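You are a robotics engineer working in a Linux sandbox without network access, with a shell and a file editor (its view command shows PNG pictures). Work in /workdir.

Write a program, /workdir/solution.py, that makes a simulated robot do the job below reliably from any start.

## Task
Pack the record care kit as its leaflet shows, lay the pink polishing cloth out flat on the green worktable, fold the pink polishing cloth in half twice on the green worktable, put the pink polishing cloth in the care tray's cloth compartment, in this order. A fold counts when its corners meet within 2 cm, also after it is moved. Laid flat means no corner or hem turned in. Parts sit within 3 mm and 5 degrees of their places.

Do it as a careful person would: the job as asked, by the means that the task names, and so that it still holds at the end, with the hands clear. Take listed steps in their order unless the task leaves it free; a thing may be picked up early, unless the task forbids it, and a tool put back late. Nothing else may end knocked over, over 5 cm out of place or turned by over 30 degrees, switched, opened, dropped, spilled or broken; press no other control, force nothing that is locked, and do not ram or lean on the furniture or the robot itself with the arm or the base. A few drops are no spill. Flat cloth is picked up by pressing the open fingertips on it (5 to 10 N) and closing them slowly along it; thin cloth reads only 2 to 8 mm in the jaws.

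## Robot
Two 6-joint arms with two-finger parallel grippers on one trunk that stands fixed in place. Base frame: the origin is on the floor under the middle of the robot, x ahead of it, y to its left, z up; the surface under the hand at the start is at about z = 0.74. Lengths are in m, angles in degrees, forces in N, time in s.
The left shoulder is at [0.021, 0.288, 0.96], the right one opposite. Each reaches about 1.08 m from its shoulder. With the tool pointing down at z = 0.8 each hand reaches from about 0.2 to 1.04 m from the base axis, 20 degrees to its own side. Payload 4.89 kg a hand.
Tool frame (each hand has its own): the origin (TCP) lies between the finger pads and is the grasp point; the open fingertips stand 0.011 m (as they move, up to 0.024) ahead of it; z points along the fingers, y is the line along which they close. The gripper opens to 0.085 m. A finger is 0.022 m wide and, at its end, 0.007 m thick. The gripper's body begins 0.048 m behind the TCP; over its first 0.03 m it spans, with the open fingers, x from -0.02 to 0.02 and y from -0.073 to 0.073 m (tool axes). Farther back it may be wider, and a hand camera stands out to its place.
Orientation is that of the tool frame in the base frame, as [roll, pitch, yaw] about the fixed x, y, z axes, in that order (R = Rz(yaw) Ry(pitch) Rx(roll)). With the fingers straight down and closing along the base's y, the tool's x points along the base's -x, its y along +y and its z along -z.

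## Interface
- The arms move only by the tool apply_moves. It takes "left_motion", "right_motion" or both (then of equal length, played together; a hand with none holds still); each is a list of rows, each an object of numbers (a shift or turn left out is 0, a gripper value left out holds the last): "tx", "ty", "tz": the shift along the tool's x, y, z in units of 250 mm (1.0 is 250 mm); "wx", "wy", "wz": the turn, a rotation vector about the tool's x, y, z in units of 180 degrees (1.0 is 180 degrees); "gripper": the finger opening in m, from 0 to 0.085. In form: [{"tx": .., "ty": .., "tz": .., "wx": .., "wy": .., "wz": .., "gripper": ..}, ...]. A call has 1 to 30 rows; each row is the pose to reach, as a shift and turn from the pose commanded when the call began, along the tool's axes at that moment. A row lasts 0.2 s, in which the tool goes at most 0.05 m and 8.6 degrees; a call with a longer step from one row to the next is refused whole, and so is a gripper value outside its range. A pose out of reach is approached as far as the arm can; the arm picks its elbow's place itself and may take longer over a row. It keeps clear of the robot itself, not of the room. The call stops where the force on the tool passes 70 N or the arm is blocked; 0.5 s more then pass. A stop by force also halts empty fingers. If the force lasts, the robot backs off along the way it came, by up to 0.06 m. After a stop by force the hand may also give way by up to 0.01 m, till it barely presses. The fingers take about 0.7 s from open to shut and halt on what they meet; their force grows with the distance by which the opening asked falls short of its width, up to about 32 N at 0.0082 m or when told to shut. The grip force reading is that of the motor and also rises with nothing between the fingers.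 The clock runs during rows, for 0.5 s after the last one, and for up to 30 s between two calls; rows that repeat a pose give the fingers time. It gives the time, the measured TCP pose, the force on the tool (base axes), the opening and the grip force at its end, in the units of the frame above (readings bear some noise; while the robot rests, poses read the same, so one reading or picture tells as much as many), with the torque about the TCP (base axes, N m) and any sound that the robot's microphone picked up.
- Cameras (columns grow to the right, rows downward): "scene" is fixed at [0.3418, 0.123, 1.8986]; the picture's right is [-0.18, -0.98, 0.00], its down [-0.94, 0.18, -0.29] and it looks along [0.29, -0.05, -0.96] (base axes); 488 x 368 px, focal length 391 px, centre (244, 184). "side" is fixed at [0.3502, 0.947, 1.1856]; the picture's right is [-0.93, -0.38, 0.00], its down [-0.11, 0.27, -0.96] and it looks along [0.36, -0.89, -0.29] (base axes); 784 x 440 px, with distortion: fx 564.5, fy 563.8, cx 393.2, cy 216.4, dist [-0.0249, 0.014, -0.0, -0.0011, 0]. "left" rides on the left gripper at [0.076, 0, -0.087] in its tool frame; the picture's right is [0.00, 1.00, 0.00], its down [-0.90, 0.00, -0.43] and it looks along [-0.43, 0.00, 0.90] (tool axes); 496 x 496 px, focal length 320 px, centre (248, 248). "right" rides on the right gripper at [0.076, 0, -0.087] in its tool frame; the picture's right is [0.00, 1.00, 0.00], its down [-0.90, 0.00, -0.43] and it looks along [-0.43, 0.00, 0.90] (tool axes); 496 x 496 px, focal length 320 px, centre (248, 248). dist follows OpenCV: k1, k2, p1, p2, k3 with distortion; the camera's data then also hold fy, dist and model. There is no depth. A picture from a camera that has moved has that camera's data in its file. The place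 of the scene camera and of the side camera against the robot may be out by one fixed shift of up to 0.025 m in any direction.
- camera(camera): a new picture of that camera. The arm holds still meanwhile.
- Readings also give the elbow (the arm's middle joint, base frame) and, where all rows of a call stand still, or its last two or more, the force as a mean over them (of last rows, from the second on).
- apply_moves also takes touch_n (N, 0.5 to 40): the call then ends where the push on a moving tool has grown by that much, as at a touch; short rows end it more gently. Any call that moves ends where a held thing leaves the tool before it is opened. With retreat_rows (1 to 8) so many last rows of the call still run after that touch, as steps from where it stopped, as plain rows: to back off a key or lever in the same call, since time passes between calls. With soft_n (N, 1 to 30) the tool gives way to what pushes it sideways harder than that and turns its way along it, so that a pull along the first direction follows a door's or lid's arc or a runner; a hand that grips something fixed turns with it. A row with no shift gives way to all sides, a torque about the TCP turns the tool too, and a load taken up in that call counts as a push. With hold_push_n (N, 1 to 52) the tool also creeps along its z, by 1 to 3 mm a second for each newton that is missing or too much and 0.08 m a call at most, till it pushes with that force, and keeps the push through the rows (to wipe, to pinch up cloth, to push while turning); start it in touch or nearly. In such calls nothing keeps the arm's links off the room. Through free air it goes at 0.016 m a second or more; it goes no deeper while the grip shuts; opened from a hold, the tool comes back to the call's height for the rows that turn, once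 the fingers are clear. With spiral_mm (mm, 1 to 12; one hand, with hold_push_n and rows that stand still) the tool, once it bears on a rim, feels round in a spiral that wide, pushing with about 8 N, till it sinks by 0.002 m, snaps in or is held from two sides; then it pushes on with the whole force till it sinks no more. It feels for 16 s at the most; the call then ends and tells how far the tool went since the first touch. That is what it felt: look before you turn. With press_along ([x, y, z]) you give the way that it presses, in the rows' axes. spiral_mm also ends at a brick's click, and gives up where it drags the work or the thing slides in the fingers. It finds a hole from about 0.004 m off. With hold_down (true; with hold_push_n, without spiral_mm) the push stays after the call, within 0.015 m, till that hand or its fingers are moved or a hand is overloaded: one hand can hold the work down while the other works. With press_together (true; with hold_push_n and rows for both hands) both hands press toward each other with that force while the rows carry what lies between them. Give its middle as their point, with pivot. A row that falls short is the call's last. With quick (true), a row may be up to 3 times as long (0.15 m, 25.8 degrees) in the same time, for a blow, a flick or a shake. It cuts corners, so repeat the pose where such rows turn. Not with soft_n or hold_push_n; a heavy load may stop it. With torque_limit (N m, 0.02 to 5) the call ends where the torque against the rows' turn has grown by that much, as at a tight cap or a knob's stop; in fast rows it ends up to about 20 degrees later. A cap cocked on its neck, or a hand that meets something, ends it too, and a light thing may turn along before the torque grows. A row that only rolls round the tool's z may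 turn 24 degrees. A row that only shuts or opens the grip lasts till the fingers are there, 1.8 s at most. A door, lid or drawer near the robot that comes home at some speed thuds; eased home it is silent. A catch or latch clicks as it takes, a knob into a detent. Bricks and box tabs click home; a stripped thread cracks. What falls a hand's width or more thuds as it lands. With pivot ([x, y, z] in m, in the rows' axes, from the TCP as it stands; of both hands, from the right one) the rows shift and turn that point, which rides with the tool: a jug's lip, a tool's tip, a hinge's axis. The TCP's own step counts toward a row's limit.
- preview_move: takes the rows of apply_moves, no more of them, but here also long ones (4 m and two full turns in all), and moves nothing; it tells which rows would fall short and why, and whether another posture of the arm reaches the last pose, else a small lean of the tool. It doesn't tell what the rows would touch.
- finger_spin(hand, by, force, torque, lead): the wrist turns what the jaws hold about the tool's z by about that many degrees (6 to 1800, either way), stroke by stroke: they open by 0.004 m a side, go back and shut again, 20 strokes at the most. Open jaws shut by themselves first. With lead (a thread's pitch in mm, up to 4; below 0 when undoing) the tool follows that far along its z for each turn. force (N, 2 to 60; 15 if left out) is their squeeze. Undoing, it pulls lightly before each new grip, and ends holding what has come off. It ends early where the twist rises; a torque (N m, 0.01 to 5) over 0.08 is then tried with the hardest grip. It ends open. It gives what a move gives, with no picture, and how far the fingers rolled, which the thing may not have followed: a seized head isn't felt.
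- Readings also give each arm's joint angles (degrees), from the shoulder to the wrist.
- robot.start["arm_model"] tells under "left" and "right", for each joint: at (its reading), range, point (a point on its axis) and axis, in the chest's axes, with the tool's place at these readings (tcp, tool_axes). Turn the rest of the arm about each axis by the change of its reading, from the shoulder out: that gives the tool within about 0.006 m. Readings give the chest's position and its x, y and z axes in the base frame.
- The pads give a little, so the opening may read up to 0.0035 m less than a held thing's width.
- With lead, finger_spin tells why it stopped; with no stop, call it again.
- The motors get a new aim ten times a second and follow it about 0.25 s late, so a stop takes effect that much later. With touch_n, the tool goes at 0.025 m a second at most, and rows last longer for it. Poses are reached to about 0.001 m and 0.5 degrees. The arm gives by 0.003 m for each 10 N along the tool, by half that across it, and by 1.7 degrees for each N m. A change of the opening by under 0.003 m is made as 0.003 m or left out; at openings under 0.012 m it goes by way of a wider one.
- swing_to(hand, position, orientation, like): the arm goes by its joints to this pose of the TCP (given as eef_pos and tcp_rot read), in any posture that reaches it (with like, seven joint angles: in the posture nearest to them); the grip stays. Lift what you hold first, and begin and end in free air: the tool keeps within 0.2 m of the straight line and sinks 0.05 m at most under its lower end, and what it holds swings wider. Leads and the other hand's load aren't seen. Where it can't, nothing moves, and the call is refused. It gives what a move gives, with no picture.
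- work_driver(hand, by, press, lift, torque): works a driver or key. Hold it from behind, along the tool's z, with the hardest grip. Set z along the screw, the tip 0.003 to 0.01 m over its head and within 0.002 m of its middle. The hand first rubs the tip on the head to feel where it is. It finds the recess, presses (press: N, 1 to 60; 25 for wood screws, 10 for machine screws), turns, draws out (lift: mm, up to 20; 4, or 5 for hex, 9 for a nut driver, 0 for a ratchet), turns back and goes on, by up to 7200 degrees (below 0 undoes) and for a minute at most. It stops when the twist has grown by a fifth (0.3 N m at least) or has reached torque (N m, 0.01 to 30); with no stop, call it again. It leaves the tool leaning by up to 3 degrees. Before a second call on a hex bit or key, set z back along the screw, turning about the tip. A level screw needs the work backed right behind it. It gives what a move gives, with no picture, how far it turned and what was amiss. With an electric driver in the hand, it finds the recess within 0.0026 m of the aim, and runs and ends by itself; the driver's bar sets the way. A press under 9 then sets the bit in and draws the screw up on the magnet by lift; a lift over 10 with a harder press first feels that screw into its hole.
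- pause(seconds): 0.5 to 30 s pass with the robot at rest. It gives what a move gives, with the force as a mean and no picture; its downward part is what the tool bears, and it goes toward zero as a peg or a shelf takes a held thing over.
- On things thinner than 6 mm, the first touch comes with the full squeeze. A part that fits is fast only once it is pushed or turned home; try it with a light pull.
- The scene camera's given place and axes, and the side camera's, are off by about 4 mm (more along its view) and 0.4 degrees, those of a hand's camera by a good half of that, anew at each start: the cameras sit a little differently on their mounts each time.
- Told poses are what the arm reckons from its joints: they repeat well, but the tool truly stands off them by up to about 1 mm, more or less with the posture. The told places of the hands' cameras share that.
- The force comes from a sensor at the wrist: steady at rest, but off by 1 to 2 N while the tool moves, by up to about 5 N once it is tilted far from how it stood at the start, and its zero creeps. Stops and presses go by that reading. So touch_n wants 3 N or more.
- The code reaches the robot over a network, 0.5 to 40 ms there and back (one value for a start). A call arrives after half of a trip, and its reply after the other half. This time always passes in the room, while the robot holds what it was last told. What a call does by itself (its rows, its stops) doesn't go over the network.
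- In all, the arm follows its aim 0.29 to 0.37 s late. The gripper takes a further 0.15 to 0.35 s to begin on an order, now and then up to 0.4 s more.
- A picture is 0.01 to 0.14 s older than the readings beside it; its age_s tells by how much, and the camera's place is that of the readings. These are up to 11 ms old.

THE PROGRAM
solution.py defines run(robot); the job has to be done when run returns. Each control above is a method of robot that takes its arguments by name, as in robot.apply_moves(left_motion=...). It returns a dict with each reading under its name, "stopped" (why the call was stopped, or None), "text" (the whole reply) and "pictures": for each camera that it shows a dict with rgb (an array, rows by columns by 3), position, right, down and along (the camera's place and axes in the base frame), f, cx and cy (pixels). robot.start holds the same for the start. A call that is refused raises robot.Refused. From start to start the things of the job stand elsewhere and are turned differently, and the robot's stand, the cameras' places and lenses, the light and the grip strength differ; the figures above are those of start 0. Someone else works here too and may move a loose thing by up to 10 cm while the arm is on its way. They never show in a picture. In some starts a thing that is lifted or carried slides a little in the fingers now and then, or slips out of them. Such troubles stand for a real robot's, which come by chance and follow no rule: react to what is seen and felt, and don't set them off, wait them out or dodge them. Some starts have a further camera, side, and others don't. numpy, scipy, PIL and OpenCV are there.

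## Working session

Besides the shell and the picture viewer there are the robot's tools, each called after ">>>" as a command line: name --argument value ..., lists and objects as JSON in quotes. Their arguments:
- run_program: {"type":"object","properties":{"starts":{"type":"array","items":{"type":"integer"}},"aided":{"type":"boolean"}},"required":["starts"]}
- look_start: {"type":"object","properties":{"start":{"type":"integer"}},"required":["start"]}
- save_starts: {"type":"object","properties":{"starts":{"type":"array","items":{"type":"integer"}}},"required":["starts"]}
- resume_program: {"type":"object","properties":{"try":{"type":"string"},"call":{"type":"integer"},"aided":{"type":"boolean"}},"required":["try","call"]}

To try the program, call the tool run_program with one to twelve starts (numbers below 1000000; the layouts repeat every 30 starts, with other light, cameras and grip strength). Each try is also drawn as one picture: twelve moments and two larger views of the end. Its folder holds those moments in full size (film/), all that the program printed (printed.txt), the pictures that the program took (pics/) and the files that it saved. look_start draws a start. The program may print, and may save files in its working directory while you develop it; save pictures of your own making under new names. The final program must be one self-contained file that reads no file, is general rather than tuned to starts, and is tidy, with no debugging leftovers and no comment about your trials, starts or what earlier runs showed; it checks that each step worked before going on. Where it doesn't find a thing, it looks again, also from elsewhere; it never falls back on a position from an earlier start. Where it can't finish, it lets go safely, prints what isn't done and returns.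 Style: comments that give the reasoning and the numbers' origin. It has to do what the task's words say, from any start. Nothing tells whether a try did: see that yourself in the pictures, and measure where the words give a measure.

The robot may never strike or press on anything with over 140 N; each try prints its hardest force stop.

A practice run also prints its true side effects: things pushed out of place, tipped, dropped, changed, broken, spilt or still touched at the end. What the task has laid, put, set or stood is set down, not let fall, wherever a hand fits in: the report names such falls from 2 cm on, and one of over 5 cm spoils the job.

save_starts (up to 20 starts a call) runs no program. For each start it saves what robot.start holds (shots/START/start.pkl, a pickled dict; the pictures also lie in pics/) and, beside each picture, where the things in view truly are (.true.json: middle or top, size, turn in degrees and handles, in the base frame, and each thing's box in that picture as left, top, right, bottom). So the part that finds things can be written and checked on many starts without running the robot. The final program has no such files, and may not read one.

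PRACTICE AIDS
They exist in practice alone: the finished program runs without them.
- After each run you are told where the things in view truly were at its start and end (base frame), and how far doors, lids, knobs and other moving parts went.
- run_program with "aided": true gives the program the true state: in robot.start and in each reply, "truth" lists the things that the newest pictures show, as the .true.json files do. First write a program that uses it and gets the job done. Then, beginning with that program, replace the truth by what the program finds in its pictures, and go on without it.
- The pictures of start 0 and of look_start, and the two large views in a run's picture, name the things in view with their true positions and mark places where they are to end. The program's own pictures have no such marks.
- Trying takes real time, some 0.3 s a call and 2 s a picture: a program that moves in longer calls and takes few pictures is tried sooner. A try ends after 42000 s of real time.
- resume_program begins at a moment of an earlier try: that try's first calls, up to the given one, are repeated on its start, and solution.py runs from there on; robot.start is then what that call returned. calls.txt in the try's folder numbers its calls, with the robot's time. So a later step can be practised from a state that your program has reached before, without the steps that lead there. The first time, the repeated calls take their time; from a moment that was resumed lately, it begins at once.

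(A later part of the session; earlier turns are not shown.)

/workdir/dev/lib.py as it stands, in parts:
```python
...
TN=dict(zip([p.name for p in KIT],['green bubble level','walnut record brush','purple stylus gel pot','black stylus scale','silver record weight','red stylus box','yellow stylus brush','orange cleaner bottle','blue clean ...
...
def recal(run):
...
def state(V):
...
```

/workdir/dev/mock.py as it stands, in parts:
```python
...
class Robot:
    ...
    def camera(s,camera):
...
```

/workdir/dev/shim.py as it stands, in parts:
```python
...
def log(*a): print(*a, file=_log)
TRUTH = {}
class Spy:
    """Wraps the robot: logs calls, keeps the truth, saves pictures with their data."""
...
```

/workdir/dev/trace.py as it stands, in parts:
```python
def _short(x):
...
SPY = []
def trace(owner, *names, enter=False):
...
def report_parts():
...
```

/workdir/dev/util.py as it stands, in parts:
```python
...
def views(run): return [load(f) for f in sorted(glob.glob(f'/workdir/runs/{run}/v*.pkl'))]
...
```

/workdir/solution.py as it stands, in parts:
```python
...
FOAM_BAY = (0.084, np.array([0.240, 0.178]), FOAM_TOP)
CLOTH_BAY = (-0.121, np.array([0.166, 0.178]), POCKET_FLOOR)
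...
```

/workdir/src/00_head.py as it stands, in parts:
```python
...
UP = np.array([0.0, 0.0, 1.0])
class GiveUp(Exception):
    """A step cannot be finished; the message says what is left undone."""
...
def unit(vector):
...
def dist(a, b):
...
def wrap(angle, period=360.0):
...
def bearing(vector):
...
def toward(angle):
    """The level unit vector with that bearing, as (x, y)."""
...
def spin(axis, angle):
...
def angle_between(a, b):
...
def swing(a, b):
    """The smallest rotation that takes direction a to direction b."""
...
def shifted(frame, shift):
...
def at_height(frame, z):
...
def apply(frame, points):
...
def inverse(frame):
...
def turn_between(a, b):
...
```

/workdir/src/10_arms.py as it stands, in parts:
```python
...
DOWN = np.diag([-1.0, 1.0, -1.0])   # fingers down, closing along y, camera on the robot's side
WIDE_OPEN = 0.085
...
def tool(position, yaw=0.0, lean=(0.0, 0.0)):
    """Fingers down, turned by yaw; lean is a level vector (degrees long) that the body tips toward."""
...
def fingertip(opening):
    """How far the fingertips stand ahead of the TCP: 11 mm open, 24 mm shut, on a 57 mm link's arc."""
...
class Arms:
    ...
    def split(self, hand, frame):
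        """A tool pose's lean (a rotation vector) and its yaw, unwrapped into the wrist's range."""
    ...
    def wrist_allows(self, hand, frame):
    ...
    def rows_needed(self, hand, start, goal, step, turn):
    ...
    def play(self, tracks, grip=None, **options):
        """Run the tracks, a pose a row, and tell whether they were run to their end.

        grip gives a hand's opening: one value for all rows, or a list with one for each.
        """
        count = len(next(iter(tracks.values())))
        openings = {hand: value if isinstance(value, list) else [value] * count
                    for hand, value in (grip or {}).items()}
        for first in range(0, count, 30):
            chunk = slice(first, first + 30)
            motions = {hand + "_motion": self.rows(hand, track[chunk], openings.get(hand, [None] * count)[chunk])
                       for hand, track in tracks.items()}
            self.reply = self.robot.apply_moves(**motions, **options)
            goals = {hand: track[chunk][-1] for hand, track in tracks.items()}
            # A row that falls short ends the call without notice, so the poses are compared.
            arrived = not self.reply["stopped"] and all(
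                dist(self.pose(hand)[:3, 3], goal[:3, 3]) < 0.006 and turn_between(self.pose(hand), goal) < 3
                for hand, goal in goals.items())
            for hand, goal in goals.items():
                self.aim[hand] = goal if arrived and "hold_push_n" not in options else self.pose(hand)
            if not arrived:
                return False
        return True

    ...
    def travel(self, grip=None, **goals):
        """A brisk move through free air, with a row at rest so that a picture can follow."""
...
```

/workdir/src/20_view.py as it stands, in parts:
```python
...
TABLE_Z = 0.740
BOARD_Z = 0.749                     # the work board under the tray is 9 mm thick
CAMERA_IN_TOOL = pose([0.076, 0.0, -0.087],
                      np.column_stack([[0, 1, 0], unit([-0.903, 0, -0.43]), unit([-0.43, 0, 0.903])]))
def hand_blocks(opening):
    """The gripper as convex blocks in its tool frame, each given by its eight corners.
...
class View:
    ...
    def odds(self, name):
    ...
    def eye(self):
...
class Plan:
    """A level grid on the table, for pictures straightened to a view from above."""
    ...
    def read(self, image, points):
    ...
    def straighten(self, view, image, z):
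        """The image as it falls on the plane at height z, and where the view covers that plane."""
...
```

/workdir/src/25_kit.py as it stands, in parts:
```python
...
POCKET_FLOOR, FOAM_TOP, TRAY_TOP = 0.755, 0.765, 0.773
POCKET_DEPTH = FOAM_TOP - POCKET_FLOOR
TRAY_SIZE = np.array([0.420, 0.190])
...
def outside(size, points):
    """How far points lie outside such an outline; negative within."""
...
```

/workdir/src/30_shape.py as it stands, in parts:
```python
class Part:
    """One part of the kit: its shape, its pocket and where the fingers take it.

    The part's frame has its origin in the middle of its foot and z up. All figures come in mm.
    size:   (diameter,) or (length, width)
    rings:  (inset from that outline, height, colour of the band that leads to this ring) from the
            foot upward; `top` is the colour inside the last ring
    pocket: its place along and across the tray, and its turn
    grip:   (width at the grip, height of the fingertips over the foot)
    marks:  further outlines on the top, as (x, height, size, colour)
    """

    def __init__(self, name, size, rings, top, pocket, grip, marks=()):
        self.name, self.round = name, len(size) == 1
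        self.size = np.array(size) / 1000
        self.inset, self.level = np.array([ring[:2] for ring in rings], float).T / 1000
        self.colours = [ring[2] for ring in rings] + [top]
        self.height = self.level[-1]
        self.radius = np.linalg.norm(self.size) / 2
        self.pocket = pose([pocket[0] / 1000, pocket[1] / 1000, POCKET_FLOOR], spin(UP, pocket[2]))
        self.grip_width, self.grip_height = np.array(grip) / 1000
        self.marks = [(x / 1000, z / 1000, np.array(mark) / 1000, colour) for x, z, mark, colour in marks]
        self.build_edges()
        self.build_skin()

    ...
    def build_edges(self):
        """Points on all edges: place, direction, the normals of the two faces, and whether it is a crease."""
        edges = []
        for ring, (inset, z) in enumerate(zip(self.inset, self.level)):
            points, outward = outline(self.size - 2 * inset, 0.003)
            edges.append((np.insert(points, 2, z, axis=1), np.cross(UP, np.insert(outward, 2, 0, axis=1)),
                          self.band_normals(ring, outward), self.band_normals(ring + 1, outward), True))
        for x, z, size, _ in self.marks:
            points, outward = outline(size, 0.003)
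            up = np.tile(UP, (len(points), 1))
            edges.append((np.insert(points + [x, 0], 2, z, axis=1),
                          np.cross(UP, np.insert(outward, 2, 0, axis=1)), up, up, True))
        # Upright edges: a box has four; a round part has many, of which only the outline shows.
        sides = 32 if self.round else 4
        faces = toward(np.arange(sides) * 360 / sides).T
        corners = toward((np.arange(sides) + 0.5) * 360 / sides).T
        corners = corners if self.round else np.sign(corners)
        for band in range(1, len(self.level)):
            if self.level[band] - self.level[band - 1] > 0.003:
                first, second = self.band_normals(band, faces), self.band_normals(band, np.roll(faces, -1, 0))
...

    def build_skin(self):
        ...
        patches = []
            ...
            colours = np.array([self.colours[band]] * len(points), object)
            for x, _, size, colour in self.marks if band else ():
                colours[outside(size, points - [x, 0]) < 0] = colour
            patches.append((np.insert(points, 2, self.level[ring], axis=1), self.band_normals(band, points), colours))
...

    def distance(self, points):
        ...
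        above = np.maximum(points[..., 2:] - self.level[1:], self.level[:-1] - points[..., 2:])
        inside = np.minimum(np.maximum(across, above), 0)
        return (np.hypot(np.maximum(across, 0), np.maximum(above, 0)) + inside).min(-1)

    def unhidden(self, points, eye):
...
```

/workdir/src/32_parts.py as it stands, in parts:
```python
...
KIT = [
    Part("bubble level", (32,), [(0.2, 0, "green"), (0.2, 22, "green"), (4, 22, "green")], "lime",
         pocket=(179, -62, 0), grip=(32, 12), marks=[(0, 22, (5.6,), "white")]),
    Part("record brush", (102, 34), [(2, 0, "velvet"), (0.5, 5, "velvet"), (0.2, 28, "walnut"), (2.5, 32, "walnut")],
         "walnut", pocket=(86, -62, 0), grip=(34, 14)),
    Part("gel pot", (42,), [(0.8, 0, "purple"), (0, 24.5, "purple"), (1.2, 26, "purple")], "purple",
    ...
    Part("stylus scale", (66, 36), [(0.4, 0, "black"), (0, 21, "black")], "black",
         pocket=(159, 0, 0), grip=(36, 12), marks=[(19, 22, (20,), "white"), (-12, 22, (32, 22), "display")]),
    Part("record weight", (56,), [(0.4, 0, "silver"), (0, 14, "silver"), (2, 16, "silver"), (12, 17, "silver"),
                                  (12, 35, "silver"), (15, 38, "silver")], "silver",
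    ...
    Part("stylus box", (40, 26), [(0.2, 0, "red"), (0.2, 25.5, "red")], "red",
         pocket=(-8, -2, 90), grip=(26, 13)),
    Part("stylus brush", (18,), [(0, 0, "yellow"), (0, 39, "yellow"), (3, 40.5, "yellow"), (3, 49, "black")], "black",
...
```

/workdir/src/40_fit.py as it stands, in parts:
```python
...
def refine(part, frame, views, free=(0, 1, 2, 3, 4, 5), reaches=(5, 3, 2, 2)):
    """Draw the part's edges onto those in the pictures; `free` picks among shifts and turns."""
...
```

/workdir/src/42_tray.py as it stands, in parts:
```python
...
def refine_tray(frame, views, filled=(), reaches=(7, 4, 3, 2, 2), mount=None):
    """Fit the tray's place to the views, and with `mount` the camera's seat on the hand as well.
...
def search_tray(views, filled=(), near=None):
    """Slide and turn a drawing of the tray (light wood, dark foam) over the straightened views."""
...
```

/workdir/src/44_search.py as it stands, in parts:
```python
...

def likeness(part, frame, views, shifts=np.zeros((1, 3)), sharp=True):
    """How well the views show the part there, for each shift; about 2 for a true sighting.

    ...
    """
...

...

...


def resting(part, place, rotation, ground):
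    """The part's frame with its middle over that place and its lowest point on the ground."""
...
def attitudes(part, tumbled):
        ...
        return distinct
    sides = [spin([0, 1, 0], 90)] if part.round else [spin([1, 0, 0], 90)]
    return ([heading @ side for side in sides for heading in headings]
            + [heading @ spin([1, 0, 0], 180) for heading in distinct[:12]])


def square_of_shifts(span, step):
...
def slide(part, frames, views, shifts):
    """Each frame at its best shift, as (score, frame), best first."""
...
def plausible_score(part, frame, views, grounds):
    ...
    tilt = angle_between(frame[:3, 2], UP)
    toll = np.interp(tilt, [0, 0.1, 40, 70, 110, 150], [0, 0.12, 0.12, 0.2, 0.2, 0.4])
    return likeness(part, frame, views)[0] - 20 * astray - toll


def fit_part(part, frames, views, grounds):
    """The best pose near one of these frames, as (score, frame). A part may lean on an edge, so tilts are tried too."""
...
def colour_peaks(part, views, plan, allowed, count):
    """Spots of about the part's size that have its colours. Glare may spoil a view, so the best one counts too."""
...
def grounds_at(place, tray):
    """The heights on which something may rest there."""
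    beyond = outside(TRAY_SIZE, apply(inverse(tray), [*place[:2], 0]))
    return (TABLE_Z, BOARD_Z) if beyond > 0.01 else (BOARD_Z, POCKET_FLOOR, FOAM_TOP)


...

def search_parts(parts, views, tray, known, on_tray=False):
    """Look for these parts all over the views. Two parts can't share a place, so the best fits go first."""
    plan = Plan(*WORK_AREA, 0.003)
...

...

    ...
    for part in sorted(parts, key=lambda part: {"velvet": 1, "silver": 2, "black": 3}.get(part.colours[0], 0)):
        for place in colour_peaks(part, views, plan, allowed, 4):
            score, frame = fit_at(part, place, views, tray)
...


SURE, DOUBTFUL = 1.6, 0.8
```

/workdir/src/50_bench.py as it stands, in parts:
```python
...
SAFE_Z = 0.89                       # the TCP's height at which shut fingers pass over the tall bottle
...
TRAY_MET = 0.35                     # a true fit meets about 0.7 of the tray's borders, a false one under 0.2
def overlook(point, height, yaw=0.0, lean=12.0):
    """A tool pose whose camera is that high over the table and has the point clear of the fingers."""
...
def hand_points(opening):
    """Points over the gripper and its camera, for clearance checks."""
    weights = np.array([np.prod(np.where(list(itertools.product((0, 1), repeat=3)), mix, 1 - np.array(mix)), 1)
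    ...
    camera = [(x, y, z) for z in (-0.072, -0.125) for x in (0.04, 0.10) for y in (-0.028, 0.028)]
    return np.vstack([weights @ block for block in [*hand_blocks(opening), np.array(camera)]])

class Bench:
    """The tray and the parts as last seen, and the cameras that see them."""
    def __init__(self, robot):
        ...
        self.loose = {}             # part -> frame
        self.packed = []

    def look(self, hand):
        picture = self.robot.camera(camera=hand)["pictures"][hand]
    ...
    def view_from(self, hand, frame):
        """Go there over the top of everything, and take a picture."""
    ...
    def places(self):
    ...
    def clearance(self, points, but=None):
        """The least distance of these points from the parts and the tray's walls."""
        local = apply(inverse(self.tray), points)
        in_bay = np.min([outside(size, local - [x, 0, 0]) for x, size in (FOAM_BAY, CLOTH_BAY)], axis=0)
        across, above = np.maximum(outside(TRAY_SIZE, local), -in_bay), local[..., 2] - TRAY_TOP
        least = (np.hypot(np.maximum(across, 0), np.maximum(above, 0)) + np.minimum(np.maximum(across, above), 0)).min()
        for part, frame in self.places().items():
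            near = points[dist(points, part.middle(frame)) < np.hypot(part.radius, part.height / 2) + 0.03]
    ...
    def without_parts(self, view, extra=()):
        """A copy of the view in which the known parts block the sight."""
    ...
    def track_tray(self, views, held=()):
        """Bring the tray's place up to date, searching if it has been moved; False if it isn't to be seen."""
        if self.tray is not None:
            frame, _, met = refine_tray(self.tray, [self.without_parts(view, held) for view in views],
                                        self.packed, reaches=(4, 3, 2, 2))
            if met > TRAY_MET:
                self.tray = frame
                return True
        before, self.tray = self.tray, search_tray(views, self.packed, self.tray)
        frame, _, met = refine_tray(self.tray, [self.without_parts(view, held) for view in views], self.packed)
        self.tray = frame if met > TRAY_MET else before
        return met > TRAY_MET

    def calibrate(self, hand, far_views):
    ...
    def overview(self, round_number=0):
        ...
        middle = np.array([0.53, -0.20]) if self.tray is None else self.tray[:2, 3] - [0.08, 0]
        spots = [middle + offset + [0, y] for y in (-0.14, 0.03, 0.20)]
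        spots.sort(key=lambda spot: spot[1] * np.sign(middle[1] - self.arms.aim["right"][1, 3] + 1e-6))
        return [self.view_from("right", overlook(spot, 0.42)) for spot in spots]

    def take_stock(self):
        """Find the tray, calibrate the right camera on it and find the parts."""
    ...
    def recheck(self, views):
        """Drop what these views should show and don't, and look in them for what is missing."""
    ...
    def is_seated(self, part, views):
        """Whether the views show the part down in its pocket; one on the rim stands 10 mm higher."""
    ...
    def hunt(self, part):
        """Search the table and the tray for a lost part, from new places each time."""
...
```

View /workdir/pics/leaf0.png

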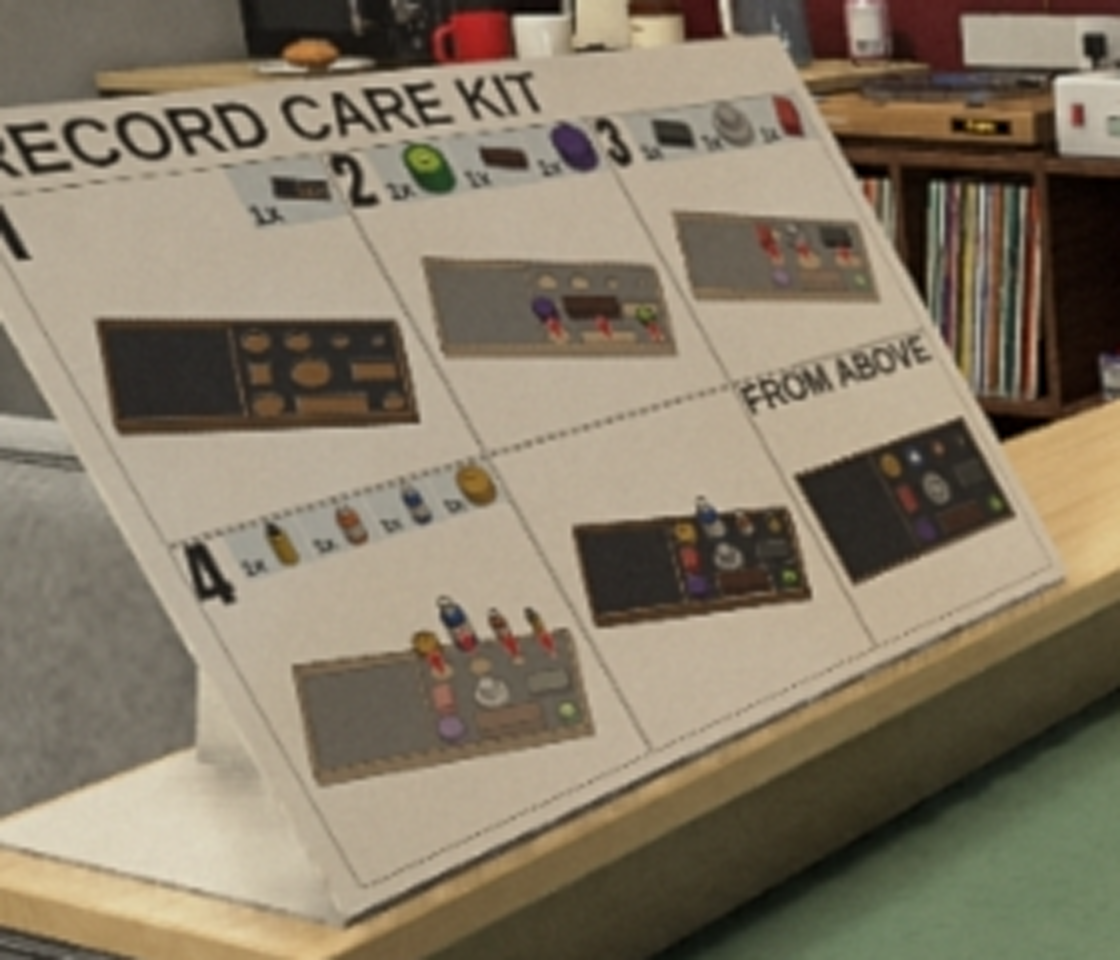

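View /tmp/m.png

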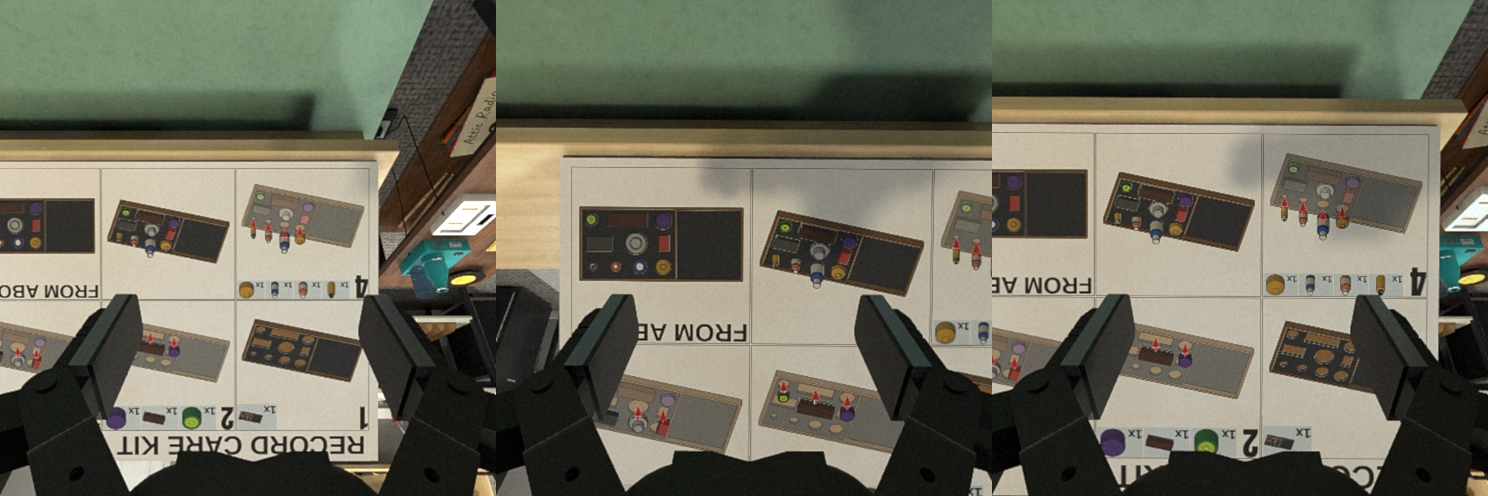

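```bash
cd /workdir; python - <<'E'
def sub(p,a,b,n=1):
    s=open(p).read(); assert a in s,(p,a); open(p,'w').write(s.replace(a,b))
sub('src/30_shape.py',"marks:  further outlines on the top, as (x, height, size, colour)","marks:  further outlines on the top, as ((x, y, z), size, colour)")
sub('src/30_shape.py',"[(x / 1000, z / 1000, np.array(mark) / 1000, colour) for x, z, mark, colour in marks]","[(np.array(place) / 1000, np.array(mark) / 1000, colour) for place, mark, colour in marks]")
sub('src/30_shape.py',"for x, z, size, _ in self.marks:","for place, size, _ in self.marks:")
sub('src/30_shape.py',"np.insert(points + [x, 0], 2, z, axis=1)","np.insert(points, 2, 0, axis=1) + place")
sub('src/30_shape.py',"for x, _, size, colour in self.marks if band else ():","for place, size, colour in self.marks if band else ():")
sub('src/30_shape.py',"points - [x, 0]) < 0] = colour","points - place[:2]) < 0] = colour")
sub('src/32_parts.py','marks=[(0, 22, (5.6,), "white")]','marks=[((0, 0, 22), (5.6,), "white")]')
sub('src/32_parts.py','marks=[(19, 22, (20,), "white"), (-12, 22, (32, 22), "display")]','\n         marks=[((19, 0, 22), (20,), "white"), ((-12, 0, 22), (32, 22), "display")]')
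sub('src/32_parts.py','grip=(26, 13)),','grip=(26, 13),\n         marks=[((0, -3.8, 25.5), (39, 2), "label"), ((0, 5.3, 25.5), (28, 10), "label")]),')
sub('src/32_parts.py','grip=(36, 12), \n','grip=(36, 12),\n')
# arms: let the commanded pose follow the readings
sub('src/10_arms.py','''            for hand, goal in goals.items():
                self.aim[hand] = goal if arrived and "hold_push_n" not in options else self.pose(hand)
''','''            # The commanded pose is never told. Readings scatter round it by 0.5 mm, so after a plain
            # move it is put halfway between goal and reading, and errors die away instead of adding up.
            for hand, goal in goals.items():
                plain = arrived and "hold_push_n" not in options
                self.aim[hand] = self.line(hand, goal, self.pose(hand), 2)[0] if plain else self.pose(hand)
''')
sub('src/44_search.py','''(BOARD_Z, POCKET_FLOOR, FOAM_TOP)''','''(BOARD_Z, POCKET_FLOOR, FOAM_TOP, TRAY_TOP)''')
sub('src/44_search.py','''def search_parts(parts, views, tray, known, on_tray=False):
    """Look for these parts all over the views. Two parts can't share a place, so the best fits go first."""''','''def search_parts(parts, views, tray, known, on_tray=False, hints=()):
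    """Look for these parts at the hinted places, then all over the views.

    Two parts can't share a place, so the best fits go first.
    """''')
sub('src/44_search.py',"for place in colour_peaks(part, views, plan, allowed, 4):","for place in [*hints, *colour_peaks(part, views, plan, allowed, 4)]:")
sub('src/44_search.py','''SURE, DOUBTFUL = 1.6, 0.8
''','')
sub('src/44_search.py','''def likeness(''','''# True sightings score from 1.1 (the mirror-bright weight in shade) to 2.3, chance matches up to about 1.
SURE, DOUBTFUL = 1.6, 0.8


def likeness(''')
sub('src/44_search.py',"[0, 0.12, 0.12, 0.2, 0.2, 0.4])","[0, 0.12, 0.12, 0.2, 0.2, 0.5])")
sub('src/44_search.py','''    sides = [spin([0, 1, 0], 90)] if part.round else [spin([1, 0, 0], 90)]
''','''    sides = [spin([0, 1, 0], 90)] if part.round else [spin([1, 0, 0], 90)]
    if not part.round and part.size[0] < 2 * part.height:       # a stubby box may stand on end too
        sides.append(spin([0, 1, 0], 90))
''')
sub('src/50_bench.py','''    return np.vstack([weights @ block for block in [*hand_blocks(opening), np.array(camera)]])''','''    wrist = [(x, y, z) for z in (-0.16, -0.30) for x in (-0.06, 0.06) for y in (-0.06, 0.06)]
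    return np.vstack([weights @ block for block in [*hand_blocks(opening), np.array(camera), np.array(wrist)]])''')
sub('src/50_bench.py','"""Points over the gripper and its camera, for clearance checks."""','"""Points over the gripper, its camera and the wrist, for clearance checks; the first 60 are on a fingertip."""')
sub('src/50_bench.py','''        """The least distance of these points from the parts and the tray's walls."""
        local = apply(inverse(self.tray), points)
        in_bay = np.min([outside(size, local - [x, 0, 0]) for x, size in (FOAM_BAY, CLOTH_BAY)], axis=0)
        across, above = np.maximum(outside(TRAY_SIZE, local), -in_bay), local[..., 2] - TRAY_TOP
        least = (np.hypot(np.maximum(across, 0), np.maximum(above, 0)) + np.minimum(np.maximum(across, above), 0)).min()
''','''        """The least distance of these points from the parts and the tray."""
        local = apply(inverse(self.tray), points)
        foam, cloth = (outside(size, local - [x, 0, 0]) for x, size in (FOAM_BAY, CLOTH_BAY))
        walls = np.maximum(outside(TRAY_SIZE, local), -np.minimum(foam, cloth))
        least = min(block_distance(across, local[:, 2] - top).min()
                    for across, top in ((walls, TRAY_TOP), (foam, FOAM_TOP), (cloth, POCKET_FLOOR)))
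''')
sub('src/30_shape.py','''        inside = np.minimum(np.maximum(across, above), 0)
        return (np.hypot(np.maximum(across, 0), np.maximum(above, 0)) + inside).min(-1)
''','''        return block_distance(across, above).min(-1)
''')
s=open('src/25_kit.py').read().rstrip('\n')+'''


def block_distance(across, above):
    """Distance from an upright block, given how far a point lies outside its outline and its height range."""
    return np.hypot(np.maximum(across, 0), np.maximum(above, 0)) + np.minimum(np.maximum(across, above), 0)


'''
open('src/25_kit.py','w').write(s)
a='''        if self.tray is not None:
            frame, _, met = refine_tray(self.tray, [self.without_parts(view, held) for view in views],
                                        self.packed, reaches=(4, 3, 2, 2))
            if met > TRAY_MET:
                self.tray = frame
                return True
        before, self.tray = self.tray, search_tray(views, self.packed, self.tray)
        frame, _, met = refine_tray(self.tray, [self.without_parts(view, held) for view in views], self.packed)
        self.tray = frame if met > TRAY_MET else before
        return met > TRAY_MET
'''
b='''        def fit_from(frame):
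            self.tray = frame
            return refine_tray(frame, [self.without_parts(view, held) for view in views], self.packed)[::2]

        before = self.tray
        fits = [] if before is None else [fit_from(before)]
        if not fits or fits[0][1] < 1.5 * TRAY_MET:
            fits.append(fit_from(search_tray(views, self.packed, before)))
        frame, met = max(fits, key=lambda fit: fit[1])
        # In deep shade few borders are met; then it does if the search comes out at the old place.
        seen = met > TRAY_MET or (before is not None and dist(fits[1][0][:3, 3], before[:3, 3]) < 0.003)
        self.tray = frame if seen else before
        return seen
'''
sub('src/50_bench.py',a,b)
sub('src/50_bench.py','''        spots = [middle + offset + [0, y] for y in (-0.14, 0.03, 0.20)]
''','''        spots = [middle + offset + [0, y] for y in (-0.14, 0.03, 0.20, 0.37)[:3 + (round_number > 0)]]
''')
sub('src/50_bench.py','''        return [self.view_from("right", overlook(spot, 0.42)) for spot in spots]''','''        self.wide_views = [self.view_from("right", overlook(spot, 0.42)) for spot in spots]
        return self.wide_views''')
sub('src/50_bench.py','''        self.packed = []
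''','''        self.packed = []
        self.wide_views = []
''')
E
cat > src/55_pack.py <<'E'
# ------------------------------------------------------------------------------------------------
# Packing
# ------------------------------------------------------------------------------------------------

SQUEEZE = 0.008                     # asking for this much under a part's width gives the full grip
RELEASE = 0.007                     # the jaws open by this much to let go between close neighbours
MOST_LEAN = 56.0                    # leaning further, the gripper's body would meet the table

# frame: the TCP's pose in the part's frame; aside: how far off centre the open jaws come down.
Grasp = collections.namedtuple("Grasp", "frame width aside merit")


def backed_off(frame, distance):
    return shifted(frame, -distance * frame[:3, 2])


def lean_of(rotation):
    """How far a tool's fingers point away from straight down."""
    return angle_between(rotation[:3, 2], -UP)


def standing_grasps(part):
    """From straight above, at the part's own grip; higher up or off the middle only where room is short."""
    sides = [(yaw, part.grip_width, 0.0) for yaw in range(0, 360, 15 if part.round else 180)]
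    if not part.round:
        sides += [(yaw, width, shift) for yaw in (0, 180) for width, shift in
                  ((part.grip_width, part.size[0] / 4), (part.grip_width, -part.size[0] / 4))]
        sides += [(yaw, part.size[0], 0.0) for yaw in (90, 270) if part.size[0] < 0.07]
    for (yaw, width, shift), rise in itertools.product(sides, (0.0, 0.005)):
        position = [shift, 0, part.grip_height + rise + fingertip(width)]
        yield Grasp(pose(position, spin(UP, yaw) @ DOWN), width, 0.0,
                    -0.003 * ((rise > 0) + (shift != 0) + (width != part.grip_width)))


def tumbled_grasps(part, frame):
    """For a part that lies on its side or its top.

    Best is a hand that leans toward the part's top: a quarter turn about the closing line then stands
    the part up. Where there is no room for that, any grasp serves to move it to a free place.
    """
    axis, ground = frame[:3, 2], apply(frame, part.edge)[:, 2].min()
    if not part.round:
        lines = [line for line in frame[:3, :3].T if abs(line[2]) < 0.6]
    elif axis[2] < -0.7:
        lines = [frame[:3, :3] @ [*toward(yaw), 0] for yaw in range(0, 180, 30)]
    else:
        lines = [unit(np.cross(UP, axis))]
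    rolls = part.round and axis[2] >= -0.7
    for line, side, lean, share in itertools.product(lines, (1, -1), (54, 45, 20, 0, -20, -45),
                                                     (0.42, 0.22, 0.62, 0.88) if rolls else (0.5,)):
        along = spin(line, lean) @ unit(line * line[2] - UP)
        hand = pose(apply(frame, UP * share * part.height),
                    np.column_stack([np.cross(side * line, along), side * line, along]))
        rise = ground + 0.002 - apply(hand, hand_points(0.03)[:60, :] * [1, 0, 1])[:, 2].min()
        hand = backed_off(hand, max(rise, 0.0) / -along[2])
        skin = apply(inverse(hand) @ frame, part.skin)
        between = skin[(abs(skin[:, 0]) < 0.012) & (skin[:, 2] < 0.020)]
        if len(between) and np.ptp(between[:, 1]) < 0.075:
            grasp = inverse(frame) @ hand
            tilt = angle_between(next_attitude(frame[:3, :3], grasp)[:, 2], UP)
            merit = 1e-4 * (angle_between(axis, UP) - tilt) + 0.002 * hand[2, 0] - 0.004 * abs(share - 0.42)
            for aside in (0.0, 0.004, -0.004) if rolls else (0.0,):     # a cylinder rolls into the jaws
                yield Grasp(grasp, np.ptp(between[:, 1]), aside, merit - abs(aside))


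def next_attitude(rotation, grasp):
    """The most upright way in which a part that is held like that can be set down squarely."""
    options = []
    for face in np.vstack([np.eye(3), -np.eye(3)]):
        if abs(face[2]) < 0.5:      # on its side: the one that is most nearly up, the jaws staying level
            face = unit(face - grasp[:3, 1] * (face @ grasp[:3, 1]) + 1e-6 * UP)
        attitude = swing(rotation @ face, UP) @ rotation
        lean = lean_of(attitude @ grasp[:3, :3])
        options.append((lean > MOST_LEAN, round(-face[2]), lean, attitude))
    return min(options, key=lambda option: option[:3])[3]


class Packer:
    """Puts the parts in their pockets with the right hand."""

    def __init__(self, bench):
        self.bench, self.arms = bench, bench.arms
        self.part = None            # the part in the jaws,
        self.held = None            # its pose in the tool's frame,
        self.width = 0.0            # and its width between the pads

    def pack_all(self):
        bench, tries = self.bench, collections.Counter()
        while len(bench.packed) < len(KIT) or not self.all_seated():
            part = next(part for part in KIT if part not in bench.packed)
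            tries[part] += 1
            if tries[part] > 12:
                raise GiveUp(f"the {part.name} could not be packed")
            self.pack(part, tries[part])

    def all_seated(self):
        """A last look at the whole kit; what isn't seated counts as loose again."""
        bench = self.bench
        middle = apply(bench.tray, [FOAM_BAY[0], 0, 0])
        doubted = list(bench.packed)
        for offset in ([0.02, 0], [-0.03, 0.07], [0.07, -0.07]):
            view = bench.view_from("right", overlook(middle[:2] + offset, 0.27))
            bench.track_tray([view])
            doubted = [part for part in doubted if not bench.is_seated(part, [view])]
            if not doubted:
                return True
        for part in doubted:
            self.unpack(part)
        return False

    def unpack(self, part):
        self.bench.packed.remove(part)
        self.bench.loose[part] = self.bench.tray @ part.pocket

    def pack(self, part, attempt):
        """One go at a part. If anything is amiss it ends with the hand empty and up, for a new look."""
        if part not in self.bench.loose:
            self.bench.hunt(part)
        view = self.look_over(part, attempt)
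        if view is None or not self.pick(part, view):
            return
        if not self.insert() and self.holding():
            self.set_down()
        if self.part is not None:       # it has slipped out, and is searched for in the next go
            self.let_go(self.width + RELEASE)

    def look_over(self, part, attempt):
        """A view of the part from above and a little aside, from a new side in each attempt.

        None if the part has gone, or if it sits in its pocket after all.
        """
        bench = self.bench
        place = part.middle(bench.loose.pop(part))[:2]
        aside = 0.05 * toward(bearing(bench.tray[:2, 3] - place) + 100 * (attempt - 1))
        view = bench.view_from("right", overlook(place + aside, 0.29))
        bench.track_tray([view])
        if dist(place, apply(bench.tray, part.pocket[:3, 3])[:2]) < 0.01 and bench.is_seated(part, [view]):
            bench.packed.append(part)
            return None
        bench.loose.update(search_parts([part], [view], bench.tray, bench.places(), hints=[place]))
        bench.recheck([view])
        return view if part in bench.loose else None

    # Choosing the grasp

    def seats(self, part, grasp, width):
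        """Tool poses that have the part in its pocket and room to let go, best first, each with its merit."""
        bench, options = self.bench, []
        points = hand_points(round(width + RELEASE, 3))
        middle = apply(bench.tray, [FOAM_BAY[0], 0, 0])
        for yaw in range(0, 360, 15 if part.round else 180):
            frame = bench.tray @ part.pocket @ pose(np.zeros(3), spin(UP, yaw)) @ grasp
            if self.arms.wrist_allows("right", frame) and lean_of(frame) < 20:
                room = bench.clearance(apply(frame, points), part)
                merit = (min(room, 0.002)
                         - 0.004 * dist(apply(frame, CAMERA_IN_TOOL[:3, 3])[:2], middle[:2])   # a view of the tray
                         - 3e-6 * abs(self.arms.split("right", frame)[1])
                         - 0.002 * (not part.round and bool(part.marks) and yaw == 180))       # labels all one way
                if room > -0.0005:
                    options.append((merit, frame))
        return sorted(options, key=lambda option: -option[0])

    def choose_grasp(self, part, frame):
        """The best grasp that has room and is within reach, and the opening to come down with."""
        bench, options = self.bench, []
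        standing = angle_between(frame[:3, 2], UP) < 50
        ground = apply(frame, part.edge)[:, 2].min()
        for grasp in standing_grasps(part) if standing else tumbled_grasps(part, frame):
            hand = frame @ grasp.frame @ pose([0, grasp.aside, 0])
            if not self.arms.wrist_allows("right", hand):
                continue
            merit = grasp.merit - 4e-6 * abs(self.arms.split("right", hand)[1])
            if standing and not part.round:
                merit += max([seat[0] for seat in self.seats(part, grasp.frame, grasp.width)], default=-0.01)
            for play in (0.016, 0.011, 0.006):
                opening = round(min(grasp.width + play, WIDE_OPEN), 3)
                points = apply(hand, hand_points(opening))
                # The way in counts too: the fingertips pass all points behind their last place.
                points = np.vstack([points] + [points[:240] - back * hand[:3, 2] for back in (0.015, 0.03)])
                room = bench.clearance(points, part)
                if points[:, 2].min() > ground + 0.0005 and room > -0.001:
                    options.append((merit + min(room, play / 2) - 0.01 * (room < 0.001), hand, grasp, opening))
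        for _, hand, grasp, opening in sorted(options, key=lambda option: -option[0])[:60]:
            if self.arms.can_reach(right=[at_height(hand, SAFE_Z), backed_off(hand, 0.04), hand]):
                return grasp, opening
        raise GiveUp(f"there is no room to take the {part.name}")

    # The moves

    def holding(self):
        """The pads give by up to 3.5 mm; empty, the jaws close by the whole squeeze."""
        left = "left the tool" in (self.arms.reply["stopped"] or "")
        return not left and self.arms.gap("right") > self.width - 0.0055

    def let_go(self, opening):
        """Open and draw straight back, then up."""
        self.arms.set_grip(right=min(opening, WIDE_OPEN))
        self.part = None
        here = self.arms.aim["right"]
        back = backed_off(here, 0.04)
        self.arms.move(right=[backed_off(here, 0.015), back, at_height(back, max(SAFE_Z, back[2, 3] + 0.02))],
                       settle=1)

    def pick(self, part, far_view):
        """Take the part. False if the hand is still empty."""
        bench, arms = self.bench, self.arms
        for _ in range(3):
            frame = bench.loose[part]
            grasp, opening = self.choose_grasp(part, frame)
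            # The last look is from just over the part, so that it can hardly have been moved since.
            proud = -apply(inverse(grasp.frame), part.edge)[:, 2].min() + fingertip(opening)
            hover = backed_off(frame @ grasp.frame, proud + 0.014)
            here = arms.aim["right"]
            level = max(SAFE_Z, hover[2, 3])
            arms.travel(grip={"right": opening},
                        right=[at_height(here, max(level, here[2, 3])), at_height(hover, level), hover])
            found = self.confirm(part, frame, far_view, bench.look("right"))
            if found is None:
                return False
            if dist(found[:3, 3], frame[:3, 3]) < 0.012 and turn_between(found, frame) < 12:
                break
        else:
            return False
        hand = found @ grasp.frame @ pose([0, grasp.aside, 0])
        arms.move(right=backed_off(hand, proud + 0.005))
        arrived = arms.move(right=hand, step=0.01, options={"touch_n": 5})
        if arrived or dist(arms.pose("right")[:3, 3], hand[:3, 3]) < 0.003:
            self.width = grasp.width
            arms.set_grip(right=self.width - SQUEEZE)
            if self.holding() and arms.gap("right") < self.width + 0.004:
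                # The jaws centre the part between them; along the pads it stays where it was.
                miss = apply(inverse(arms.pose("right")), hand[:3, 3]) * [1, 0, 1]
                self.part, self.held = part, pose(miss) @ inverse(grasp.frame)
                del bench.loose[part]
                return True
        self.let_go(opening)
        return False

    def confirm(self, part, frame, far_view, view):
        """The part's pose from both views; None if the near one doesn't show it there any more."""
        bench = self.bench
        _, alone = fit_at(part, part.middle(frame), [view], bench.tray)
        _, found = fit_part(part, [frame, alone], [far_view, view], grounds_at(frame[:3, 3], bench.tray))
        score, score_alone = (likeness(part, fit, [view])[0] for fit in (found, alone))
        if score < max(DOUBTFUL, score_alone - 0.4):
            bench.loose[part] = alone
            return None
        if part.round:
            found[:3, :3] = swing(frame[:3, 2], found[:3, 2]) @ frame[:3, :3]
        bench.loose[part] = found
        return found

    def carry(self, goal):
        """Take the part to over its goal, as low as it safely goes, as one does with what could drop."""
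        arms, start = self.arms, self.arms.aim["right"]
        points = np.vstack([hand_points(round(self.width, 3))[::3], apply(self.held, self.part.edge[::2])])
        line = [start] + arms.line("right", start, goal, arms.rows_needed("right", start, goal, 0.035, 7.5))
        for foot in np.arange(TRAY_TOP + 0.02, 0.92, 0.005):
            way = [shifted(frame, UP * (foot - apply(frame, points)[:, 2].min())) for frame in line]
            if (way[0][2, 3] > start[2, 3] - 0.02
                    and self.bench.clearance(np.vstack([apply(frame, points) for frame in way])) > 0.012):
                break
        first = at_height(start, min(way[0][2, 3], start[2, 3] + 0.01))
        return arms.move(right=[first, *way], settle=1) and self.holding()

    def look_at_held(self, view):
        """Bring the part's pose in the jaws up to date: it may have slid along the pads or turned on them."""
        part, hand = self.part, self.arms.pose("right")
        kept = refine(part, hand @ self.held, [view], (0, 1), (4, 3, 2))
        shifts = square_of_shifts(0.016, 0.002)[:, [0, 2, 1]] @ hand[:3, :3].T
        turned = [hand @ pose(np.zeros(3), spin([0, 1, 0], angle)) @ self.held for angle in range(-24, 25, 6)]
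        slid = max((refine(part, frame, [view], reaches=(4, 3, 2)) for _, frame in slide(part, turned, [view], shifts)[:3]),
                   key=lambda frame: likeness(part, frame, [view])[0])
        if likeness(part, slid, [view])[0] > likeness(part, kept, [view])[0] + 0.25:
            self.held = inverse(hand) @ slid
        elif dist(kept[:3, 3], (hand @ self.held)[:3, 3]) < 0.002:
            self.held = inverse(hand) @ kept

    def insert(self):
        """Put the held part in its pocket and let go. False if it is still held, or lost on the way."""
        bench, arms, part = self.bench, self.arms, self.part
        for _ in range(4):
            seats = self.seats(part, inverse(self.held), self.width)
            if not seats or not self.carry(seats[0][1]):
                return False
            home = inverse(bench.tray) @ seats[0][1] @ self.held
            view = bench.look("right")
            self.look_at_held(view)
            if not bench.track_tray([view], [(part, arms.pose("right") @ self.held)]):
                return False
            goal = bench.tray @ home @ inverse(self.held)
            if dist(goal[:2, 3], arms.aim["right"][:2, 3]) < 0.006 and turn_between(goal, arms.aim["right"]) < 5:
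                break
        else:
            return False

        def standing_proud():
            return arms.pose("right")[2, 3] - goal[2, 3]

        way = [at_height(goal, arms.aim["right"][2, 3]), shifted(goal, UP * (POCKET_DEPTH + 0.004))]
        if not (arms.move(right=way, step=0.02) and self.holding()):
            return False
        arms.move(right=shifted(goal, -UP * 0.0005), step=0.0025, options={"touch_n": 4})
        # A part that has entered only needs pushing on; feeling round would drag the light tray about.
        if 0.0015 < standing_proud() < POCKET_DEPTH - 0.0015 and self.holding():
            arms.move(right=at_height(arms.aim["right"], goal[2, 3] - 0.0005), step=0.002, options={"touch_n": 7})
        if standing_proud() > 0.003 and self.holding():
            arms.play({"right": [arms.aim["right"]] * 3}, hold_push_n=8, spiral_mm=4)
        if standing_proud() > 0.003 and self.holding():
            arms.move(right=shifted(arms.aim["right"], UP * 0.025), step=0.015)
            return False
        self.let_go(self.width + RELEASE)
        view = bench.look("right")
        bench.packed.append(part)
        bench.track_tray([view])
        if not bench.is_seated(part, [view]):
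            self.unpack(part)
        return True

    def free_spots(self):
        """Flat, bare places for the held part, as (x, y, ground): near ones with room all round first."""
        here, part = self.arms.aim["right"][:2, 3], self.part
        plan, spots = Plan(here - 0.35, here + 0.35, 0.005), []
        reach = np.hypot(part.radius, part.height / 4)
        for name, ground in (("table", TABLE_Z), ("board", BOARD_Z)):
            bare = np.any([seen & (odds > 0.5) for odds, seen in
                           (plan.straighten(view, view.odds(name), ground) for view in self.bench.wide_views)], 0)
            room = ndimage.distance_transform_edt(np.pad(bare, 1))[1:-1:3, 1:-1:3] * plan.cell - reach
            spots += [(dist(place, here) - 4 * min(free, 0.04), np.array([*place, ground]))
                      for place, free in zip(plan.points[::3, ::3][room > 0.008], room[room > 0.008])]
        return [spot for _, spot in sorted(spots, key=lambda spot: spot[0])]

    def set_down(self):
        """Set the held part on a free place, as upright as the grasp allows, to be taken afresh."""
        bench, arms, part = self.bench, self.arms, self.part
        attitude = next_attitude((arms.aim["right"] @ self.held)[:3, :3], inverse(self.held))
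        yaws = [0, 45, -45, 90, -90, 135, -135, 180]
        if attitude[2, 2] < 0.7:        # lying, its top should point away from the robot for the next grasp
            yaws.sort(key=lambda yaw: abs(wrap(bearing(attitude[:, 2]) + yaw)))
        opening = min(self.width + 0.015, WIDE_OPEN)
        points = np.vstack([hand_points(round(opening, 3)), apply(self.held, part.edge)])
        for spot, yaw in itertools.product(self.free_spots()[:400:3], yaws):
            frame = resting(part, spot, spin(UP, yaw) @ attitude, spot[2])
            goal = frame @ inverse(self.held)
            if (arms.wrist_allows("right", goal) and bench.clearance(apply(goal, points)) > 0.02
                    and arms.can_reach(right=[shifted(arms.aim["right"], UP * 0.05), shifted(goal, UP * 0.05), goal])):
                break
        else:
            raise GiveUp(f"there is no free place to set down the {part.name}")
        if self.carry(goal):
            arms.move(right=shifted(goal, UP * 0.016), step=0.02)
            arms.move(right=shifted(goal, -UP * 0.012), step=0.003, options={"touch_n": 3.5})
            self.let_go(opening)
            bench.loose[part] = frame

E
cat > dev/p1.py <<'E'
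trace(Packer, 'pack', 'pick', 'insert', 'set_down', 'all_seated', 'look_over', enter=True)
trace(Bench, 'hunt', 'calibrate', 'take_stock', enter=True)
trace(Packer, 'choose_grasp', 'carry', 'confirm'); trace(Bench, 'is_seated'); trace(None, 'search_parts')
_tt = Bench.track_tray
def _tt2(self, *a):
    r = _tt(self, *a); t = TRUTH.get('record care tray')
    if t and self.tray is not None:
        e = (self.tray[:2, 3] - t['centre'][:2]) * 1000
        if not r or np.hypot(*e) > 2.2: log('  TRAYOFF', r, e.round(1))
    return r
Bench.track_tray = _tt2
_fa = fit_at
def fit_at(part, *a):
    r = _fa(part, *a); t = TRUTH.get(TN[part.name])
    log('  fit', part.name, '%.2f' % r[0], _short(r[1]), *([((part.middle(r[1]) - t['centre']) * 1000).round(1), t['tilt']] if t else [])); return r
_lh = Packer.look_at_held
def _lh2(self, view):
    old = self.held; _lh(self, view); t = TRUTH.get(TN[self.part.name]); H = self.arms.pose('right'); m = self.part.middle
    log('  HELD', self.part.name, 'change', ((m(self.held) - m(old)) * 1000).round(1), '%.1f' % turn_between(old, self.held), *(['true', ((apply(inverse(H), t['centre']) - m(old)) * 1000).round(1), t['tilt']] if t else []))
    _pickle.dump(old, open('held%03d.pkl' % SPY[0].n, 'wb'))
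Packer.look_at_held = _lh2
def run(robot):
    r = Spy(robot); SPY.append(r); bench = Bench(r)
    try:
        bench.take_stock(); _pickle.dump(bench.mount, open('mount.pkl', 'wb'))
        Packer(bench).pack_all()
    except GiveUp as e: log('GIVEUP', e)
    except Exception:
        import traceback; log('CRASH', traceback.format_exc())
    r.camera('scene'); report_parts()
E
cat > dev/g7.py <<'E'
from lib import *
import time
class FakeArms(Arms):
    def __init__(s):
        s.axis={'left':np.array([.06,.42]),'right':np.array([.06,-.42])}; s.aim={'right':tool([.5,-.2,.9])}
    def can_reach(s,**k): return True
    def move(s,**k): s.last=k; return True
    def gap(s,h): return 1
    def set_grip(s,**k): pass
    def pose(s,h): return s.aim[h]
    reply={'stopped':None}
vs,T0,m=recal('014_start13'); V={V.n:V for V in vs}
b=Bench.__new__(Bench); b.arms=FakeArms(); b.tray,b.packed,b.loose=state(V[56]); b.wide_views=[V[53],V[54],V[55]]
P={p.name:p for p in KIT}; p=P['blue bottle']; s,F=fit_at(p,np.array([.69,-.156]),[V[56]],b.tray); print(s,p.middle(F)); b.loose[p]=F
k=Packer(b); t=time.time(); g,o=k.choose_grasp(p,F); H=F@g.frame; print(g.width,g.aside,g.merit,o,lean_of(H),H[:3,3],H[2,0],time.time()-t)
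k.part,k.held,k.width=p,inverse(g.frame),g.width; del b.loose[p]; b.arms.aim['right']=H; t=time.time(); print(k.seats(p,g.frame,g.width)); k.set_down(); print(b.loose[p],time.time()-t)
for p in KIT:
    for R in (spin([0,1,0],90),spin([1,0,0],90),spin([1,0,0],180),np.eye(3)):
        F=resting(p,[.55,.1],R,.74); t=time.time()
        try:
            g,o=k.choose_grasp(p,F); H=F@g.frame; A=next_attitude(R,g.frame)
            print('%-16s w %.3f lean %2.0f cam %.1f -> tilt %3.0f lean %2.0f  %.1fs |'%(p.name,g.width,lean_of(H),H[2,0],angle_between(A[:,2],UP),lean_of(A@g.frame[:3,:3]),time.time()-t),end='')
        except GiveUp as e: print(e,end='|')
    print()
for n in (38,39,40):
    p=P['stylus box']; s,F=fit_at(p,np.array([.493,-.195]),[V[n]],b.tray); print(n,s,bearing(F[:2,0]),angle_between(F[:3,2],UP))
E
cd dev; python g7.py | sed 's/| *[a-z][a-z ]* w/| w/g'
```

```text
1.7493435555724446 [ 0.69  -0.155  0.772]
0.03591552922422521 -0.004 0.005726295774279395 0.047 44.99999999999998 [ 0.684 -0.137  0.78 ] 0.7071067811865479 0.3056497573852539
[]
[[ 0.304  0.953  0.     0.679]
 [-0.953  0.304  0.     0.038]
 [ 0.    -0.     1.     0.74 ]
 [ 0.     0.     0.     1.   ]] 0.02267909049987793
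bubble level     w 0.032 lean 45 cam 0.7 -> tilt  90 lean 45  0.3s | w 0.032 lean 54 cam 0.8 -> tilt   0 lean 36  0.3s | w 0.031 lean 45 cam 0.7 -> tilt  90 lean 45  0.2s | w 0.032 lean  0 cam 0.0 -> tilt   0 lean  0  0.1s |
record brush     w 0.034 lean 45 cam 0.7 -> tilt   0 lean 45  0.1s | w 0.032 lean 54 cam 0.8 -> tilt  90 lean 36  0.0s | w 0.034 lean 54 cam 0.8 -> tilt  90 lean 36  0.0s | w 0.034 lean  0 cam 0.0 -> tilt   0 lean  0  0.0s |
gel pot          w 0.042 lean 45 cam 0.7 -> tilt  90 lean 45  0.3s | w 0.042 lean 54 cam 0.8 -> tilt   0 lean 36  0.3s | w 0.041 lean 45 cam 0.7 -> tilt  90 lean 45  0.2s | w 0.042 lean  0 cam 0.0 -> tilt   0 lean  0  0.1s |
stylus scale     w 0.036 lean 45 cam 0.7 -> tilt   0 lean 45  0.1s | w 0.066 lean 54 cam 0.8 -> tilt   0 lean 36  0.1s | w 0.066 lean 54 cam 0.8 -> tilt  90 lean 36  0.1s | w 0.036 lean  0 cam 0.0 -> tilt   0 lean  0  0.1s |
record weight    w 0.056 lean 45 cam 0.7 -> tilt   0 lean 45  0.3s | w 0.056 lean 54 cam 0.8 -> tilt   0 lean 36  0.3s | w 0.056 lean 45 cam 0.7 -> tilt  90 lean 45  0.2s | w 0.032 lean  0 cam 0.0 -> tilt   0 lean  0  0.1s |
stylus box       w 0.025 lean 54 cam 0.8 -> tilt  90 lean 36  0.1s | w 0.040 lean 54 cam 0.8 -> tilt   0 lean 36  0.1s | w 0.040 lean 54 cam 0.8 -> tilt  90 lean 36  0.1s | w 0.026 lean  0 cam 0.0 -> tilt   0 lean  0  0.0s |
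stylus brush     w 0.018 lean 45 cam 0.7 -> tilt  90 lean 45  0.3s | w 0.018 lean 54 cam 0.8 -> tilt   0 lean 36  0.3s | w 0.018 lean 45 cam 0.7 -> tilt  90 lean 45  0.2s | w 0.018 lean  0 cam 0.0 -> tilt   0 lean  0  0.1s |
orange bottle    w 0.024 lean 45 cam 0.7 -> tilt  90 lean 45  0.3s | w 0.024 lean 54 cam 0.8 -> tilt   0 lean 36  0.3s | w 0.024 lean 45 cam 0.7 -> tilt  90 lean 45  0.1s | w 0.024 lean  0 cam 0.0 -> tilt   0 lean  0  0.1s |
blue bottle      w 0.036 lean 54 cam 0.8 -> tilt   0 lean 36  0.3s | w 0.036 lean 54 cam 0.8 -> tilt   0 lean 36  0.3s | w 0.036 lean 45 cam 0.7 -> tilt  90 lean 45  0.2s | w 0.036 lean  0 cam 0.0 -> tilt   0 lean  0  0.1s |
spindle adapter  w 0.038 lean 45 cam 0.7 -> tilt  90 lean 45  0.3s | w 0.038 lean 54 cam 0.8 -> tilt   0 lean 36  0.3s | w 0.038 lean 45 cam 0.7 -> tilt  90 lean 45  0.1s | w 0.038 lean  0 cam 0.0 -> tilt   0 lean  0  0.1s |
38 1.4338907985767806 -110.58913192506768 12.188356185628546
39 1.8983213624571962 -111.20851481803558 0.0
40 1.8189217730141514 -111.63295242082576 0.0
```

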